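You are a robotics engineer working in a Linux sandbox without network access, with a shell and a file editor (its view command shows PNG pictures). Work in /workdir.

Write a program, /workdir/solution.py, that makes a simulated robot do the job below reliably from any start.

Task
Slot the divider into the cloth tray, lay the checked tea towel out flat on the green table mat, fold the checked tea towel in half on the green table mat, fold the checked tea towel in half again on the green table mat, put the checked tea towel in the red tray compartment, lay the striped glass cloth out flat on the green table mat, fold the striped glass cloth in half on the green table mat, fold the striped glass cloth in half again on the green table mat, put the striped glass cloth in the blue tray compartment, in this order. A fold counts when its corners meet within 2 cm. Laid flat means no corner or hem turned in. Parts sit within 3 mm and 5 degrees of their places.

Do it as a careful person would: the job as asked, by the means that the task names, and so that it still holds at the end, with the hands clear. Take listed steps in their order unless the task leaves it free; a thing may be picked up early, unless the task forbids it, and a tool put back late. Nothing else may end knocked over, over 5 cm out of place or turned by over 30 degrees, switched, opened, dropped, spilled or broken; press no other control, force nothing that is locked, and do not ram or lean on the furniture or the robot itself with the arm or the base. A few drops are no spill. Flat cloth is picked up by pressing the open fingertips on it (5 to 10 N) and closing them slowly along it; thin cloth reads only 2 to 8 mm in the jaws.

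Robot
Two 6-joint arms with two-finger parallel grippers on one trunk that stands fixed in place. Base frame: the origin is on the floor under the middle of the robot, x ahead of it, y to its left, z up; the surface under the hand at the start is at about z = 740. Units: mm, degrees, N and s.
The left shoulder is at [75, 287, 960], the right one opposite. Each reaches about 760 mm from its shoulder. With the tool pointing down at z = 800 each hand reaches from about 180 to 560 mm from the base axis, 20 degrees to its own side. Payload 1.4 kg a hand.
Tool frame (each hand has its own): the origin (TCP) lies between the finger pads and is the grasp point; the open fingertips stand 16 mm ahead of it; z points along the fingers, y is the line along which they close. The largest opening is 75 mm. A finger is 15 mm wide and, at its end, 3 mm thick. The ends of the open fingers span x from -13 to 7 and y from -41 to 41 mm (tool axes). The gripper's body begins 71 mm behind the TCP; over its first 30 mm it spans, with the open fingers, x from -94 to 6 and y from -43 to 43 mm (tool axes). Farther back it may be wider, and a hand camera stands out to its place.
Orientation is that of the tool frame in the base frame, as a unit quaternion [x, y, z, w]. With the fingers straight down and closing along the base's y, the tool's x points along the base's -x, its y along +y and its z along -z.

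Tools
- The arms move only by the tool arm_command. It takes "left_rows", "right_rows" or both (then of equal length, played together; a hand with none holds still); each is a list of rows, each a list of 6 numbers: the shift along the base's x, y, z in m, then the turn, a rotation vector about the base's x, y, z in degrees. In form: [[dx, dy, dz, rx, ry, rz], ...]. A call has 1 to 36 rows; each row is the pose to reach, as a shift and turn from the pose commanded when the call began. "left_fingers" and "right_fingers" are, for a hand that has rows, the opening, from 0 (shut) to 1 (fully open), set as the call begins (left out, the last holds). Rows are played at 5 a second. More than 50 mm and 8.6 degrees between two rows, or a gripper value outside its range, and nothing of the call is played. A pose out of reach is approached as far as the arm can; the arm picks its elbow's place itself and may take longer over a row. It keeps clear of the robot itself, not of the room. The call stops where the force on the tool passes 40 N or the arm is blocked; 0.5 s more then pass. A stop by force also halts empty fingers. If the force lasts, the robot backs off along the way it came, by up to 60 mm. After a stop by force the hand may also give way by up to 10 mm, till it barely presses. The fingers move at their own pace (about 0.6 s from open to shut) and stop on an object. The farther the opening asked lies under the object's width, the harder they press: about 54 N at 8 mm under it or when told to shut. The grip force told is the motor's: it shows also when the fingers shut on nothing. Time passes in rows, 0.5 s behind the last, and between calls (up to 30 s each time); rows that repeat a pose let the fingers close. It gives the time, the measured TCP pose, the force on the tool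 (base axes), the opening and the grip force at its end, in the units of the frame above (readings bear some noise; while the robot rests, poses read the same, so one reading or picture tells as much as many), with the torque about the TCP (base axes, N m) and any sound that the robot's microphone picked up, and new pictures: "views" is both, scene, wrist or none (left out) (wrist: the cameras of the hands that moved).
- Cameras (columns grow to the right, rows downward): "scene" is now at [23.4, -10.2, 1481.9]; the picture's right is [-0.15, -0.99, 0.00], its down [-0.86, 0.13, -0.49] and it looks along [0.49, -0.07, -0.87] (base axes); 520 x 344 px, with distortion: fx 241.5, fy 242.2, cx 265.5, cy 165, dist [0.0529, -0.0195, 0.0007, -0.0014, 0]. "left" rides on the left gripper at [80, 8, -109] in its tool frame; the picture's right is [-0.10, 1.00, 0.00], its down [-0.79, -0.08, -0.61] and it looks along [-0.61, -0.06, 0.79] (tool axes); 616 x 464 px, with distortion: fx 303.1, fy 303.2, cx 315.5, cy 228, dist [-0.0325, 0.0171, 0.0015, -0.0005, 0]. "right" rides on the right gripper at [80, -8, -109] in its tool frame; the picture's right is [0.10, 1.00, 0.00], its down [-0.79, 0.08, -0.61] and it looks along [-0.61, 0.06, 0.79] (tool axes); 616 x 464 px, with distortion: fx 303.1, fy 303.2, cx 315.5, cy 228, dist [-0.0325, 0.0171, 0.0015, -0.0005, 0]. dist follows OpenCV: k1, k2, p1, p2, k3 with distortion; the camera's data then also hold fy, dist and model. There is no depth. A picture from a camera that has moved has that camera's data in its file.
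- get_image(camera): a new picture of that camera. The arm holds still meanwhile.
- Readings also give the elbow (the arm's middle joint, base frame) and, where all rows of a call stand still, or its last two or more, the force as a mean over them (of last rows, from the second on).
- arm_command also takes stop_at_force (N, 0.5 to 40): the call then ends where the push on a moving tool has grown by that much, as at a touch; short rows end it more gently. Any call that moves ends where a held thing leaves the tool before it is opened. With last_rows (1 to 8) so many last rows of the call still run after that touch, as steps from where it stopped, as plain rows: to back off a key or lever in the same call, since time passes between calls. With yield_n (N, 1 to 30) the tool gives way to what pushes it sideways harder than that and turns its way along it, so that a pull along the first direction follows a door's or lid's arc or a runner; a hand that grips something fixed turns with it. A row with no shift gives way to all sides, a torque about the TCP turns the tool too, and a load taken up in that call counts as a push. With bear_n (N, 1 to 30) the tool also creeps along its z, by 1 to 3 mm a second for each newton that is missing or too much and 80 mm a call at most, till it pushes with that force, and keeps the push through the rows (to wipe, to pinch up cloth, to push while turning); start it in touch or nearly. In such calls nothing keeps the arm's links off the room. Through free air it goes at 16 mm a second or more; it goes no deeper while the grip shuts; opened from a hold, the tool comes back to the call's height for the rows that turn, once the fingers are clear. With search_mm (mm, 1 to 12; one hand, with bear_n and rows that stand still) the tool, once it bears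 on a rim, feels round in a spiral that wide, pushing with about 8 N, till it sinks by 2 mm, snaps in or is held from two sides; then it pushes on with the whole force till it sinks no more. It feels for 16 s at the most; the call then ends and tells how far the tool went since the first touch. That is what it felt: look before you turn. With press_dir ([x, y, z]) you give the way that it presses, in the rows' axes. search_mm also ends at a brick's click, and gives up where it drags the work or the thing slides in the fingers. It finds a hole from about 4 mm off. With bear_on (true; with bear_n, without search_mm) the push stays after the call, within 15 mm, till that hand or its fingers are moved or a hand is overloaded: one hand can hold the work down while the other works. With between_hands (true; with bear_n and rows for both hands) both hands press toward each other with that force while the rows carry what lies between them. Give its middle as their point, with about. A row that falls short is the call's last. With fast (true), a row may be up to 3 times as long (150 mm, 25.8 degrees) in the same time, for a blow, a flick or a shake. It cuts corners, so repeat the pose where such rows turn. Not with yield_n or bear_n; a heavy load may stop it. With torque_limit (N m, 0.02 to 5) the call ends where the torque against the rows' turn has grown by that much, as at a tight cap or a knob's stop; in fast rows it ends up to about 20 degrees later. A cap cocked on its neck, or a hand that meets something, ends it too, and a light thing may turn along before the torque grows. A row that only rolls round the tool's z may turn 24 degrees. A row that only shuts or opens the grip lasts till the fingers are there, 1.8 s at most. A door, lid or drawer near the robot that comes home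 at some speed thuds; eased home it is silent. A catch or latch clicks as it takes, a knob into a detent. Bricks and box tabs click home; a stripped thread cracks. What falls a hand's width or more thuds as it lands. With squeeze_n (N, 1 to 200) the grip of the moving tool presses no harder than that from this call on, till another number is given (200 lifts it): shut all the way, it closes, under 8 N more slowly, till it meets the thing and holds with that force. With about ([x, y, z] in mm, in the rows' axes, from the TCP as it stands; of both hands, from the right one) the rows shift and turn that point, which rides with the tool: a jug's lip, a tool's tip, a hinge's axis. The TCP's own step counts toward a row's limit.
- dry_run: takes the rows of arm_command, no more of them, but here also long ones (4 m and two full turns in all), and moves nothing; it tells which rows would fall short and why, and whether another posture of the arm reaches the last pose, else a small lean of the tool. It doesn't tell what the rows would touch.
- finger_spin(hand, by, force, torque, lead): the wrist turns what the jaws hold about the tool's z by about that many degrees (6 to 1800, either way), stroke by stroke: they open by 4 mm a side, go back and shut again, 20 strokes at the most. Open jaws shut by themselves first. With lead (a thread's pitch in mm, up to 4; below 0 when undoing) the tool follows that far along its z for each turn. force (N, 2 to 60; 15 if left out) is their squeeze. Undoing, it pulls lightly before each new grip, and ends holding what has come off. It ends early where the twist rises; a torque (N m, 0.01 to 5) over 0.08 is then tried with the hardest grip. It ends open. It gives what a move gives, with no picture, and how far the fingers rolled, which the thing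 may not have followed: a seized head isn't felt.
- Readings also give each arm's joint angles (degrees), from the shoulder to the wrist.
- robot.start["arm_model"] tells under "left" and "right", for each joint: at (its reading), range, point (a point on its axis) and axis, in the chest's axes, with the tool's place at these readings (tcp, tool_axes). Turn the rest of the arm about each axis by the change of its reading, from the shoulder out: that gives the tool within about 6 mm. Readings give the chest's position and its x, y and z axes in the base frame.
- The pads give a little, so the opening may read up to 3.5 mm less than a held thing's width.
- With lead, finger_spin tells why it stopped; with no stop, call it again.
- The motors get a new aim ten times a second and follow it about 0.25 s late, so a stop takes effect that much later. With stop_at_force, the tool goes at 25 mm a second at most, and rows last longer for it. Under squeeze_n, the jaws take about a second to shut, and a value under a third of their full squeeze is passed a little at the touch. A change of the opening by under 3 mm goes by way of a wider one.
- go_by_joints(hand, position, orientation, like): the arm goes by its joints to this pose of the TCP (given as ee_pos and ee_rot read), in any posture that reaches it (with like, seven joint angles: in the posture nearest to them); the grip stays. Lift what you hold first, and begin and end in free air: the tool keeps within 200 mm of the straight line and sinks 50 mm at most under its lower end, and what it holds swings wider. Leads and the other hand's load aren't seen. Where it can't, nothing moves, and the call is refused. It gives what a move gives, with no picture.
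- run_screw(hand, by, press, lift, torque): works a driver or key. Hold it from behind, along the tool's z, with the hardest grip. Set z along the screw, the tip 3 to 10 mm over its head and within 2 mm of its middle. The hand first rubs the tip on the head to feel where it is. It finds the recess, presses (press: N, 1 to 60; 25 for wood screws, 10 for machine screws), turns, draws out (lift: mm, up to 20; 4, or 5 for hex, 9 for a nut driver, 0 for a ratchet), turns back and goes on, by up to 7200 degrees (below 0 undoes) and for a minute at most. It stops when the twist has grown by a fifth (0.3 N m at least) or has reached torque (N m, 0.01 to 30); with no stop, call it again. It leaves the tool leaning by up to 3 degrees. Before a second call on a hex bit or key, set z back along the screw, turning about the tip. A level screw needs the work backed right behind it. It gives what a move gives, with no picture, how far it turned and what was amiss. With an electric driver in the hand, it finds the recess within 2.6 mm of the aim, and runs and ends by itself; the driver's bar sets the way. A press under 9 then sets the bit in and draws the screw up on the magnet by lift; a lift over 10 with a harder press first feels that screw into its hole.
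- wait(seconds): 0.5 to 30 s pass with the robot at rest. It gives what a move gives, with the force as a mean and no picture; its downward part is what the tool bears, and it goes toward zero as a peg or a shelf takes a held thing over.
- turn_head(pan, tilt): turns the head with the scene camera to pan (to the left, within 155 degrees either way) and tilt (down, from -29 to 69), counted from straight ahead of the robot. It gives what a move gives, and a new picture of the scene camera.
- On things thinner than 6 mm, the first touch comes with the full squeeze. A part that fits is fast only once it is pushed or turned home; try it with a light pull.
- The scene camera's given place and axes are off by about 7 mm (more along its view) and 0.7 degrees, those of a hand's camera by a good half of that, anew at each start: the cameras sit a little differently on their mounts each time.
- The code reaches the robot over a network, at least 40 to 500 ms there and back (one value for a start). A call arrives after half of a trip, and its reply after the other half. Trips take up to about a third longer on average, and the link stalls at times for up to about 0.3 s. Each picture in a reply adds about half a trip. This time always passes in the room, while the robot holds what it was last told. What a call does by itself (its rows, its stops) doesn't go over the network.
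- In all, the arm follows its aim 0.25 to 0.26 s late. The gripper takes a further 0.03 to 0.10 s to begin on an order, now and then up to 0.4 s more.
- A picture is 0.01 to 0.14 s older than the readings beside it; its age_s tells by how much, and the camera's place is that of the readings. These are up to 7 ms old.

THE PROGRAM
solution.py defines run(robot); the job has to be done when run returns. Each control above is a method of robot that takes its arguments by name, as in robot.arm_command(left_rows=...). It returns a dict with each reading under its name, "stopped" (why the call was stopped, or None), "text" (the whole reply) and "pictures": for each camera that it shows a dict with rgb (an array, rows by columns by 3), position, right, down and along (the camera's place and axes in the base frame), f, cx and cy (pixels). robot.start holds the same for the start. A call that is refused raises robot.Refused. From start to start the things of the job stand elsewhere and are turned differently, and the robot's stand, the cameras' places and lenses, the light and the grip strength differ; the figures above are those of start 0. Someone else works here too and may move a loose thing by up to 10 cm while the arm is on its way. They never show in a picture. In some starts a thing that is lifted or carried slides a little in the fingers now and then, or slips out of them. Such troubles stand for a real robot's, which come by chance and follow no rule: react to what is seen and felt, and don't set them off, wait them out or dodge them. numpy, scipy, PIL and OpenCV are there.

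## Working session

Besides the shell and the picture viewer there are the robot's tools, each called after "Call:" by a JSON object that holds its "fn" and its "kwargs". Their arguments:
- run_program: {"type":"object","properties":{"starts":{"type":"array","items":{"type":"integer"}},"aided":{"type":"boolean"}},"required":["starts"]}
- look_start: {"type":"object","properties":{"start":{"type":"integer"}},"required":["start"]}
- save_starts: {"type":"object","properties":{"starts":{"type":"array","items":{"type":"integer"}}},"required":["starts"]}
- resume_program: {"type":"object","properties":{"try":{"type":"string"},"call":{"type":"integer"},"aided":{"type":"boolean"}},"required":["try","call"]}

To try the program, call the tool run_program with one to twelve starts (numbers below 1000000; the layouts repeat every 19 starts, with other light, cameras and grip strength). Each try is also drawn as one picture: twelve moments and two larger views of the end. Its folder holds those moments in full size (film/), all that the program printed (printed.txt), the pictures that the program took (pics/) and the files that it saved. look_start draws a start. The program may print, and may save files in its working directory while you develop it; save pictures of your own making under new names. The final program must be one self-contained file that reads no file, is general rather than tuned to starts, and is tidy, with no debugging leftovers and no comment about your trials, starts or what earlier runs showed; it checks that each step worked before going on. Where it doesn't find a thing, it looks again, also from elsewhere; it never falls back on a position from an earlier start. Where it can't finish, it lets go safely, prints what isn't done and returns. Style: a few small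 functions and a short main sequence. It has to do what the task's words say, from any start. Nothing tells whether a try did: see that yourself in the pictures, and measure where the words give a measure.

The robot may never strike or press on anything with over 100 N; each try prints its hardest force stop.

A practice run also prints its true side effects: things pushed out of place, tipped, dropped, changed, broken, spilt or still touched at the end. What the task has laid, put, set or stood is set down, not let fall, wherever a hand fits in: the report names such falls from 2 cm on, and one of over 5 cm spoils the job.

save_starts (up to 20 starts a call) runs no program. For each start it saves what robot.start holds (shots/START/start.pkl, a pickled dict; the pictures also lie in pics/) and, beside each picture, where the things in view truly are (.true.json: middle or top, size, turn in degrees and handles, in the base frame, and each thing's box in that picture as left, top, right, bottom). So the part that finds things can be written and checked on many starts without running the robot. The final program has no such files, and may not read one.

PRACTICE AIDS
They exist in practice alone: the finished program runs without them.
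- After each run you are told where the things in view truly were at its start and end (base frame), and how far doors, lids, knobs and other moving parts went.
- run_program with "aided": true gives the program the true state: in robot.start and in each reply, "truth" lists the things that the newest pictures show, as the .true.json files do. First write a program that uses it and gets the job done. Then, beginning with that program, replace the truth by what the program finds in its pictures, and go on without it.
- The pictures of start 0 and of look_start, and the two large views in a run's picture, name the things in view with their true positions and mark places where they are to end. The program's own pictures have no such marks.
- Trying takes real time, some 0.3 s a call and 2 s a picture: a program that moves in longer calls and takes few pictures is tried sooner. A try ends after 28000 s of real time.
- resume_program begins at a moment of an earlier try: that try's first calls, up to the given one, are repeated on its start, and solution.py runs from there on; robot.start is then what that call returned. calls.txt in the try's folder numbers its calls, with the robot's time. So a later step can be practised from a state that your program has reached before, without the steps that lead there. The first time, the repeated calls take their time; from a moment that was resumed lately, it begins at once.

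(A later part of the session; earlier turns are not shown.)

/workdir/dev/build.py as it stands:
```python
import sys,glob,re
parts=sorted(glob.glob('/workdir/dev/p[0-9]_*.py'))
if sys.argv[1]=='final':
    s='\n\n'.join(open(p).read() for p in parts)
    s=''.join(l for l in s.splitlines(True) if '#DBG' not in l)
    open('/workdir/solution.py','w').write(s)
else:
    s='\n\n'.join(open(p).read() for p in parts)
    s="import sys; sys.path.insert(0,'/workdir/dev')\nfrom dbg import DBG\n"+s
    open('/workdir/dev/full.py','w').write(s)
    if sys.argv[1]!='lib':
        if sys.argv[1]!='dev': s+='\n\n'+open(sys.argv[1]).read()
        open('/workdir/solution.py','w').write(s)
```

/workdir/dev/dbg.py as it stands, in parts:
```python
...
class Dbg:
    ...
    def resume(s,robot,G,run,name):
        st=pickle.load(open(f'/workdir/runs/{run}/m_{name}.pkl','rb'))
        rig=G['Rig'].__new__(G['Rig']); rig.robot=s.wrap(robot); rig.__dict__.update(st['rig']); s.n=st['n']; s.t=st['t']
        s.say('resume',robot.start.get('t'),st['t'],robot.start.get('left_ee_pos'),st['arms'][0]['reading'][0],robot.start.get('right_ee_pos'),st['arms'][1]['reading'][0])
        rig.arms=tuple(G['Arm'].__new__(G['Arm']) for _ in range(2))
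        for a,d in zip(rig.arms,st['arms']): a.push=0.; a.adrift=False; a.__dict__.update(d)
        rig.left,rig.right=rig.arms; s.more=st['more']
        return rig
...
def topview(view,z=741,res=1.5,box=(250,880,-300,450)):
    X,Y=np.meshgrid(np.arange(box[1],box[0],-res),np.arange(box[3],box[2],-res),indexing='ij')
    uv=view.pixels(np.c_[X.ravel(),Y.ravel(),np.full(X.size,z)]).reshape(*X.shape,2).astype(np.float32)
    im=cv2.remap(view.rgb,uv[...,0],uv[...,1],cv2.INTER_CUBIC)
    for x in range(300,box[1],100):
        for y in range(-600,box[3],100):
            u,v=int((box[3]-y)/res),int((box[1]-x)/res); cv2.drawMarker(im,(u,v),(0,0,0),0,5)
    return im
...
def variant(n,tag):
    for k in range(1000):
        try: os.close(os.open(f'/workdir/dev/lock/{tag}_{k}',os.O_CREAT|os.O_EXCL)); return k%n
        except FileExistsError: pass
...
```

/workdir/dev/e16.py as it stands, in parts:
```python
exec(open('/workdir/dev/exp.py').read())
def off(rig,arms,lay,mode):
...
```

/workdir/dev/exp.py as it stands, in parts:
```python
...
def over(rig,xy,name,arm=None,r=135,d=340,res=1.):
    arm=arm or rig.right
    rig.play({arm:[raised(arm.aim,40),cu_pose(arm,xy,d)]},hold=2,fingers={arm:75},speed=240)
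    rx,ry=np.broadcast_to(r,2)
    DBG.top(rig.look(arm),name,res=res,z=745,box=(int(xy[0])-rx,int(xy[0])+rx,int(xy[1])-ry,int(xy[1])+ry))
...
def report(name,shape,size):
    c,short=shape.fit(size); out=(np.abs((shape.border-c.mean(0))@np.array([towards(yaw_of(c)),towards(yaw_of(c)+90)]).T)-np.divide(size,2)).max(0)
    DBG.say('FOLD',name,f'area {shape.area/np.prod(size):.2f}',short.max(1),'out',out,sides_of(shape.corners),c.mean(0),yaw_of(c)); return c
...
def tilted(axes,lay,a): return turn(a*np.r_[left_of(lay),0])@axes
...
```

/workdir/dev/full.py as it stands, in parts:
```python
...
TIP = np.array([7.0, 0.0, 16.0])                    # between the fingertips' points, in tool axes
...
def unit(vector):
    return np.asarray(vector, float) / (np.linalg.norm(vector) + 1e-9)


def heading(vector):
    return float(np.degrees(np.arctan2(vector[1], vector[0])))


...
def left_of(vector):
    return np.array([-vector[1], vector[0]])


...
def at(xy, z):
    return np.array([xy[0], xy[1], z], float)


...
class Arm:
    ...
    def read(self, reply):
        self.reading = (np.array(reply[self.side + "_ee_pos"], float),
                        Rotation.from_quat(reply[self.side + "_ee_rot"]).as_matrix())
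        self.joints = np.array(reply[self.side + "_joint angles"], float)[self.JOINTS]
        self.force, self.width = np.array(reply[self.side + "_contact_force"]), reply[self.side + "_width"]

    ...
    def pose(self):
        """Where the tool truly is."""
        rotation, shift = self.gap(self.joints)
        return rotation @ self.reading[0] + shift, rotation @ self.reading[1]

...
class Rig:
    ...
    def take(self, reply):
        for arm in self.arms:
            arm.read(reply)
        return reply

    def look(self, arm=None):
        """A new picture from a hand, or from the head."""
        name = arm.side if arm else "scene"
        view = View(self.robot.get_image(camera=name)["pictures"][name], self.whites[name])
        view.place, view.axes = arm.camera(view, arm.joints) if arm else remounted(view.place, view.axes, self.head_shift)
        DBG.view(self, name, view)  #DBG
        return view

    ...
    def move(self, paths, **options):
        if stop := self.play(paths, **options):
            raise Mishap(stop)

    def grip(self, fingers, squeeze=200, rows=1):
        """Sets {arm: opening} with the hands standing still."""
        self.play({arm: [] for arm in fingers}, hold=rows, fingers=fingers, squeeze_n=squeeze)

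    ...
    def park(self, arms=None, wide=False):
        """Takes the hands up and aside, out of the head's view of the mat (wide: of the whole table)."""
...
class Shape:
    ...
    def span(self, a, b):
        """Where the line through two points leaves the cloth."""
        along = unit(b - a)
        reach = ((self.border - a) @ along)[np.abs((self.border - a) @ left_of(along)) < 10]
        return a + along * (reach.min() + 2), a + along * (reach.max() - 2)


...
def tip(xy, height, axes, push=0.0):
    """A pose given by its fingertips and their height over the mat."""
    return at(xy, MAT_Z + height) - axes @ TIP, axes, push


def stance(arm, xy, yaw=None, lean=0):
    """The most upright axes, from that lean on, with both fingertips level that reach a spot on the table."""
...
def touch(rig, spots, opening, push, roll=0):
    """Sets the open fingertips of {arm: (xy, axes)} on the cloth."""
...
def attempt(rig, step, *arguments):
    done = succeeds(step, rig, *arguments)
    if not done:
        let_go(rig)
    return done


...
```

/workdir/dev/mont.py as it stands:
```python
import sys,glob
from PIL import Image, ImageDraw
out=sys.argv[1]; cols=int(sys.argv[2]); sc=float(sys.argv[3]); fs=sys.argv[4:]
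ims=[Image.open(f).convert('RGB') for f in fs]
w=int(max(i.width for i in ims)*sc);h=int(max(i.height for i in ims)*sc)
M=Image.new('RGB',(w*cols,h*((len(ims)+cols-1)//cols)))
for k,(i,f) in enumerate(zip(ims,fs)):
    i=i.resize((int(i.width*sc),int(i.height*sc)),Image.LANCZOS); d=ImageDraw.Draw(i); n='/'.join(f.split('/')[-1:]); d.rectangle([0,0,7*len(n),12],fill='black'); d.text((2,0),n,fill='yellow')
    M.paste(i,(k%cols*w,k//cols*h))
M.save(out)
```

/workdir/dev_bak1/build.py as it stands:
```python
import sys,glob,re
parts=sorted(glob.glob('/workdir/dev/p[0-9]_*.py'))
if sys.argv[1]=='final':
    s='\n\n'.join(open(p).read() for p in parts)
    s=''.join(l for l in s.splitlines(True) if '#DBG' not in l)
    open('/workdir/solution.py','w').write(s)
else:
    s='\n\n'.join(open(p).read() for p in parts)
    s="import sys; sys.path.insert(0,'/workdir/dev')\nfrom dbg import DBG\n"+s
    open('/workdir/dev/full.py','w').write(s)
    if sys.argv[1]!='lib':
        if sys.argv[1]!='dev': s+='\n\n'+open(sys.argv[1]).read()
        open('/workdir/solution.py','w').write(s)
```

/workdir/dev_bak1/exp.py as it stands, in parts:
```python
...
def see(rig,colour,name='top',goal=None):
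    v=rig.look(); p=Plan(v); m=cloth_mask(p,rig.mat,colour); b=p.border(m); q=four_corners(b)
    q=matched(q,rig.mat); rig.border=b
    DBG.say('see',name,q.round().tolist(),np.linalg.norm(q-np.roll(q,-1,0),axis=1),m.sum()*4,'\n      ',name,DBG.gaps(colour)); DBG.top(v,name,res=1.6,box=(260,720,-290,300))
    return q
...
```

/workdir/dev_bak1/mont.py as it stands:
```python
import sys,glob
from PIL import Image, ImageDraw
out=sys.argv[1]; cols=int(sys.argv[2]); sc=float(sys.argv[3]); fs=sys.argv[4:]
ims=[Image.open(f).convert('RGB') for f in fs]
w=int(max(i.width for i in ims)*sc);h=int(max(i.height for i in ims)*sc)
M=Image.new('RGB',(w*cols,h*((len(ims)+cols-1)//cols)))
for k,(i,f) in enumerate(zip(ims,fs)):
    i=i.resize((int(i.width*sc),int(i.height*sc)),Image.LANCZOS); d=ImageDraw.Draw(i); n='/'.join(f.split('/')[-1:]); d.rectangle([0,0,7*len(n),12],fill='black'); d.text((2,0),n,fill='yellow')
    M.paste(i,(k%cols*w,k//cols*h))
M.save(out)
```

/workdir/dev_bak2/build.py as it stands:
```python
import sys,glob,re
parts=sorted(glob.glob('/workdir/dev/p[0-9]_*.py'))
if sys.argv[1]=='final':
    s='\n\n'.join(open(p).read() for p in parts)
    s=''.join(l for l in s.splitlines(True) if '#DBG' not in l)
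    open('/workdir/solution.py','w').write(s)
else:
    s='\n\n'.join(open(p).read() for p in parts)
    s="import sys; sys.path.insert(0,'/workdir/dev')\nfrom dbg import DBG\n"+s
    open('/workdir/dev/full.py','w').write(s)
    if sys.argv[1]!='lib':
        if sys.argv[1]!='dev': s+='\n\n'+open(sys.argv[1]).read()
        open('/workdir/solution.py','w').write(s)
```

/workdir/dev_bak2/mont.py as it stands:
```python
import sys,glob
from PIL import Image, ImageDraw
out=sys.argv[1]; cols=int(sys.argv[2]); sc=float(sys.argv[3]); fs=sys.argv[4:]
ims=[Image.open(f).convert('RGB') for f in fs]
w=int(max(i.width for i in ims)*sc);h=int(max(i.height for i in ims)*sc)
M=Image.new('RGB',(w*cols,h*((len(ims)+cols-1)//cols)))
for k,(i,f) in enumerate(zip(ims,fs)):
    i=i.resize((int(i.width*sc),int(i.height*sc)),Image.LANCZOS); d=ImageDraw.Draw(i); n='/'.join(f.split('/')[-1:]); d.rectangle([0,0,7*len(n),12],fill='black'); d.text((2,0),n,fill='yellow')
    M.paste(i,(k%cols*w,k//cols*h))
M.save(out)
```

View /workdir/v.png

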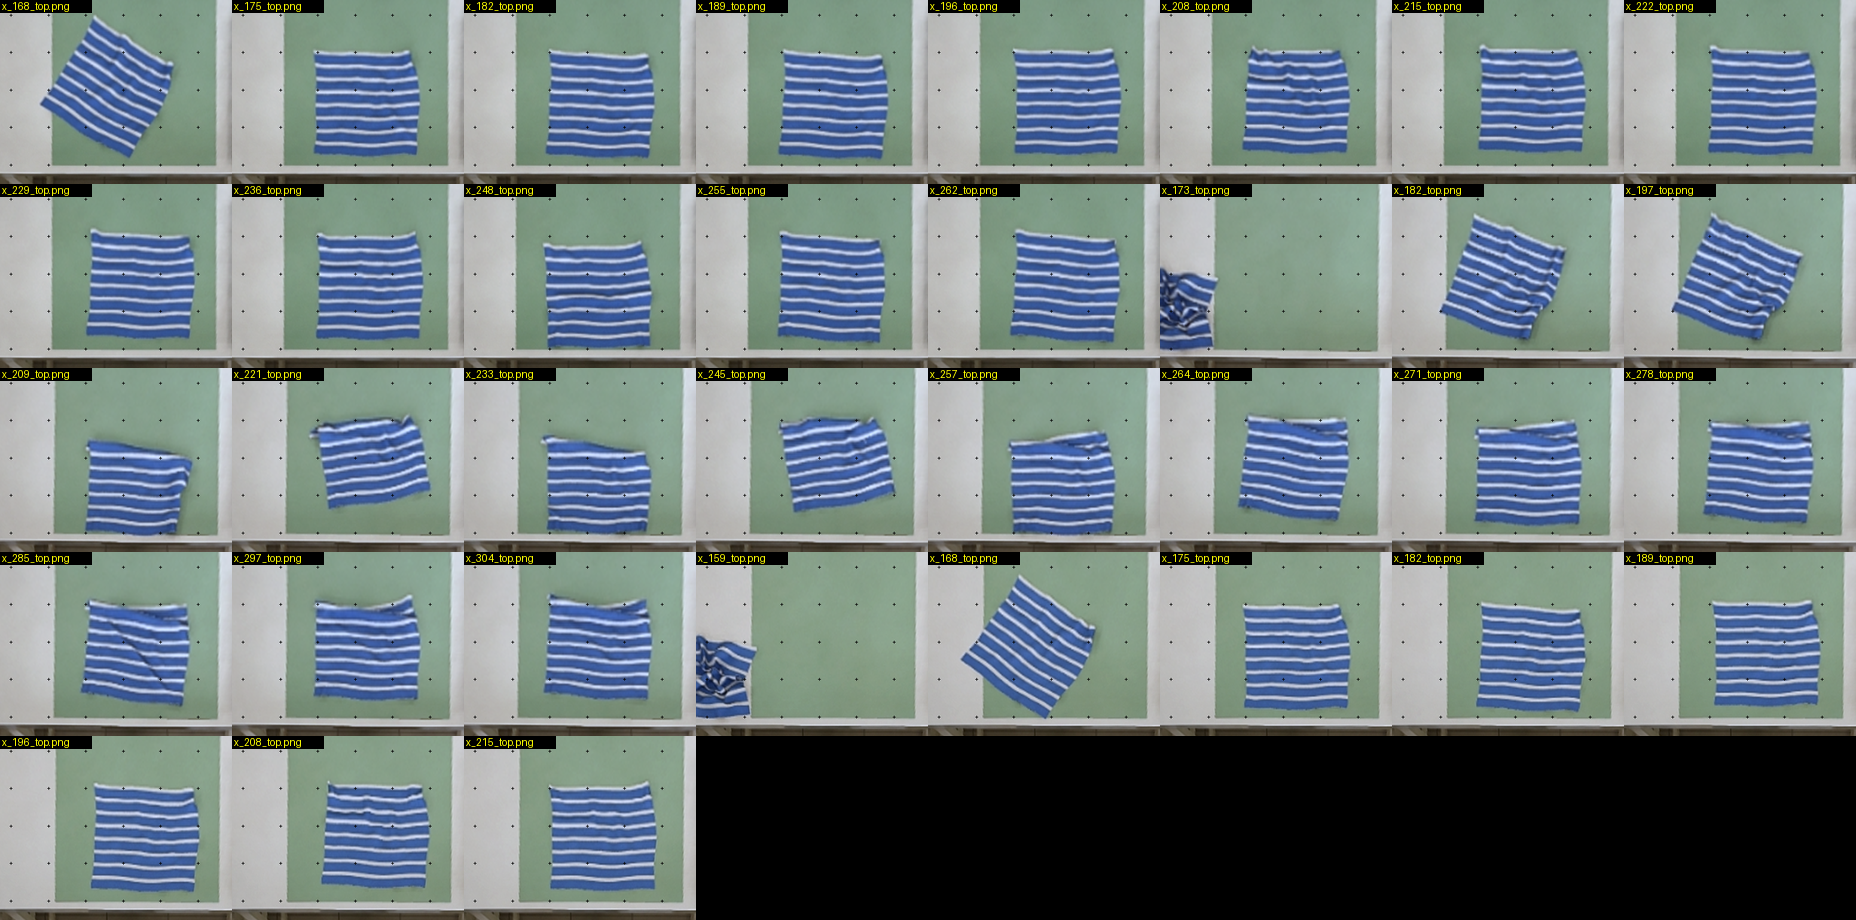

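```bash
cd /workdir; cat >> dev/exp.py <<'E'
def again(robot,run):
    rig=DBG.resume(robot,globals(),run,'cal'); DBG.watch=''; DBG.n=500; rig.take(robot.start)
    for a in rig.arms: a.told,a.aim,a.push,a.adrift=a.reading,a.pose,0.,True
    rig.park(); return rig
def off(rig,arms,lay,mode=0):
    base={a:a.aim for a in arms}
    def go(steps,**k): rig.move({a:[(p+at(d*lay,z),ax) for d,z in steps] for a,(p,ax) in base.items()},**k)
    go([(6,0)],speed=30,hold=1,fingers=dict.fromkeys(arms,18)); go([(36,22)],speed=60); go([(42,60)],speed=100,fingers=dict.fromkeys(arms,45))
def wtops(rig,name,c,rx=190,ry=150,res=1.):
    import dbg; ims=[]
    for a in rig.arms:
        v=rig.look(a); im=dbg.topview(v,z=743,res=res,box=(int(c[0])-rx,int(c[0])+rx,int(c[1])-ry,int(c[1])+ry))
        for b in rig.arms:
            p=b.pose[0]+b.pose[1]@TIP; cv2.drawMarker(im,(int((int(c[1])+ry-p[1])/res),int((int(c[0])+rx-p[0])/res)),(255,255,0),1,9)
        ims.append(im)
    DBG.img(name,np.hstack(ims))
E
cat > dev/e17.py <<'E'
exec(open('/workdir/dev/exp.py').read())
def fold2(rig,shape,size,dl,dr,sp=4):
    L,R=rig.arms
    ends=shape.span(shape.corners[1:3].mean(0),shape.corners[[0,3]].mean(0)); along=unit(ends[1]-ends[0]); lay=-left_of(along)
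    depth,lean=(24,24) if size[1]>180 else (18,38)
    spots={arm:(xy:=end+arm.sign*depth*along-d*lay,stance(arm,xy,heading(arm.sign*along),lean)) for arm,end,d in zip(rig.arms,ends,(dl,dr))}
    H=size[0]/2-36; end=np.mean(ends,0)[0]-370; c=np.mean(ends,0); DBG.say('spots',[s[0] for s in spots.values()],shape.corners.tolist())
    rig.move({a:[tip(xy,130,ax),tip(xy,90,ax)] for a,(xy,ax) in spots.items()},fingers={L:72,R:72},hold=2); wtops(rig,'w_hover',c)
    touch(rig,spots,72,7); wtops(rig,'w_touch',c)
    rig.grip({L:0,R:0},squeeze=6,rows=8); rig.grip({L:0,R:0},squeeze=50); wtops(rig,'w_pinch',c)
    def carry(*steps,**k): rig.move({h:[tip(xy+ah*lay-h.sign*s*along,z,tilted(ax,lay,t)) for ah,z,s,t in steps] for h,(xy,ax) in spots.items()},**k)
    a=end-H-15; T=30
    carry((0,25,0,0),(0,50,sp,0),(0,H+25,sp,10),(a-110,H+25,sp,T),speed=100,hold=2)
    carry((a-110,H+5,sp,T),(a,H-20,sp,T),(a+.4*H,.6*H,sp,(T+45)/2),(a+.8*H,.28*H,sp,45),(end-8,12,sp,45),(end,9,0,45),speed=70,hold=1)
    off(rig,list(spots),lay,0)
@guarded
def run(robot):
    V=DBG.variant(99,'m'); rig=again(robot,'040_start134'); L,R=rig.arms; DBG.say('VARIANT',V)
    colour='red'; size=(300,200)
    shape=see(rig,colour); q=report('half',shape,size)
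    attempt(rig,fold2,shape,size,*[(0,0),(-5,5),(5,-5),(0,0)][V%4]); size=size[0]/2,size[1]
    shape=see(rig,colour); q=report('quarter',shape,size); over(rig,q.mean(0),'quarter')
E
python3 dev/build.py dev/e17.py
```

```text
(no output)
```

Call:
{"fn": "resume_program", "kwargs": {"try": "040_start134", "call": 121}}

```text
start 134: the program ran to its end; ended at 264 s after 26 calls; force stops 0; side effects: none; picture: runs/041_start134/film.png
truly, at the start (base frame, mm): cloth tray middle [502.0, -422.0, 760.0], turned -91.0 degrees; tray divider middle [465.0, -266.0, 766.0], turned -3.0 degrees; checked tea towel middle [607.0, 301.0, 754.0]; green table mat top [575.0, -30.0, 741.0], turned -90.0 degrees; red tray compartment top [600.0, -423.0, 746.0], turned -91.0 degrees; striped glass cloth middle [398.0, 305.0, 750.0]; blue tray compartment top [404.0, -420.0, 746.0], turned -91.0 degrees; lemon curd jar middle [385.0, -660.0, 766.0], turned -90.0 degrees; plum jam jar middle [375.0, -755.0, 766.0], turned -90.0 degrees; shortbread box middle [505.0, -660.0, 756.0], turned 3.0 degrees; fudge box middle [490.0, -750.0, 755.0], turned -4.0 degrees
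truly, at the end (base frame, mm): cloth tray middle [502.0, -422.0, 760.0], turned -91.0 degrees; tray divider middle [502.0, -422.0, 772.0], turned -91.0 degrees; checked tea towel middle [411.0, -49.0, 746.0]; green table mat top [575.0, -30.0, 741.0], turned -90.0 degrees; striped glass cloth middle [398.0, 303.0, 750.0]
```

```bash
cd /workdir; grep -E 'resume|FOLD|MISH|CRASH|spots|touch|grip' runs/041*/log.txt | cut -c1-200; python3 dev/mont.py v.png 2 1.0 $(ls runs/041*/x_*.png | grep -E 'w_|quarter')
```

```text
[53 63s] resume 217.2 62.6 [322.6, 352.4, 959.1] [221.  511.3 958.8] [327.2, -358.1, 957.6] [ 209.8 -530.1  959.8]
[505 222s] FOLD half area 1.04 [16.3 16.3  3.3  3.7] out [11.4  8.3] [178.1 303.3 211.2 298. ] [494.9 -41.7] -1.55
[505 222s] spots [array([498.8,  38.2]), array([ 495.5, -118.2])] [[644.0, -142.0], [650.0, 36.0], [348.1495583537699, 65.15122202385228], [346.0, -146.0]]
[509 229s]   . touch |l [500.   38.3 787.4] e[1.2 0.  4. ] Fz0 w71.5 t0.2 |r [ 497.  -119.7  786.4] e[ 1.4 -1.4  2.9] Fz0 w72.2 t-0.2 
[510 230s]   . touch |l [500.2  38.5 770.3] e[1.4 0.2 3.8] Fz1 w71.5 t0.3 |r [ 497.8 -118.9  769.7] e[ 2.2 -0.6  3.3] Fz1 w72.2 t-0.2 
[511 232s]   . touch |l [495.9  42.  759.9] e[-1.6  3.9 -0.6] Fz8 w71.5 t-0.3 |r [ 491.2 -120.8  760.1] e[-2.1 -3.1 -0.4] Fz7 w72.4 t0.6 
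[514 239s]   . fold2.grip |l [497.7  40.7 760.3] e[ 0.3  2.6 -0.2] Fz7 w7.6 t0.1 |r [ 490.3 -120.4  759.9] e[-3.  -2.6 -0.5] Fz7 w6.6 t0.5 
[515 240s]   . fold2.grip |l [498.5  40.4 760.3] e[ 1.1  2.3 -0.1] Fz8 w3.7 t0.3 |r [ 489.9 -120.4  759.9] e[-3.4 -2.7 -0.5] Fz7 w3.2 t0.6 
[524 260s] FOLD quarter area 1.10 [8.4 8.4 3.6 3.6] out [6.7 9.6] [204.9 142.  203.2 153. ] [417.2 -44.1] -3.64
```

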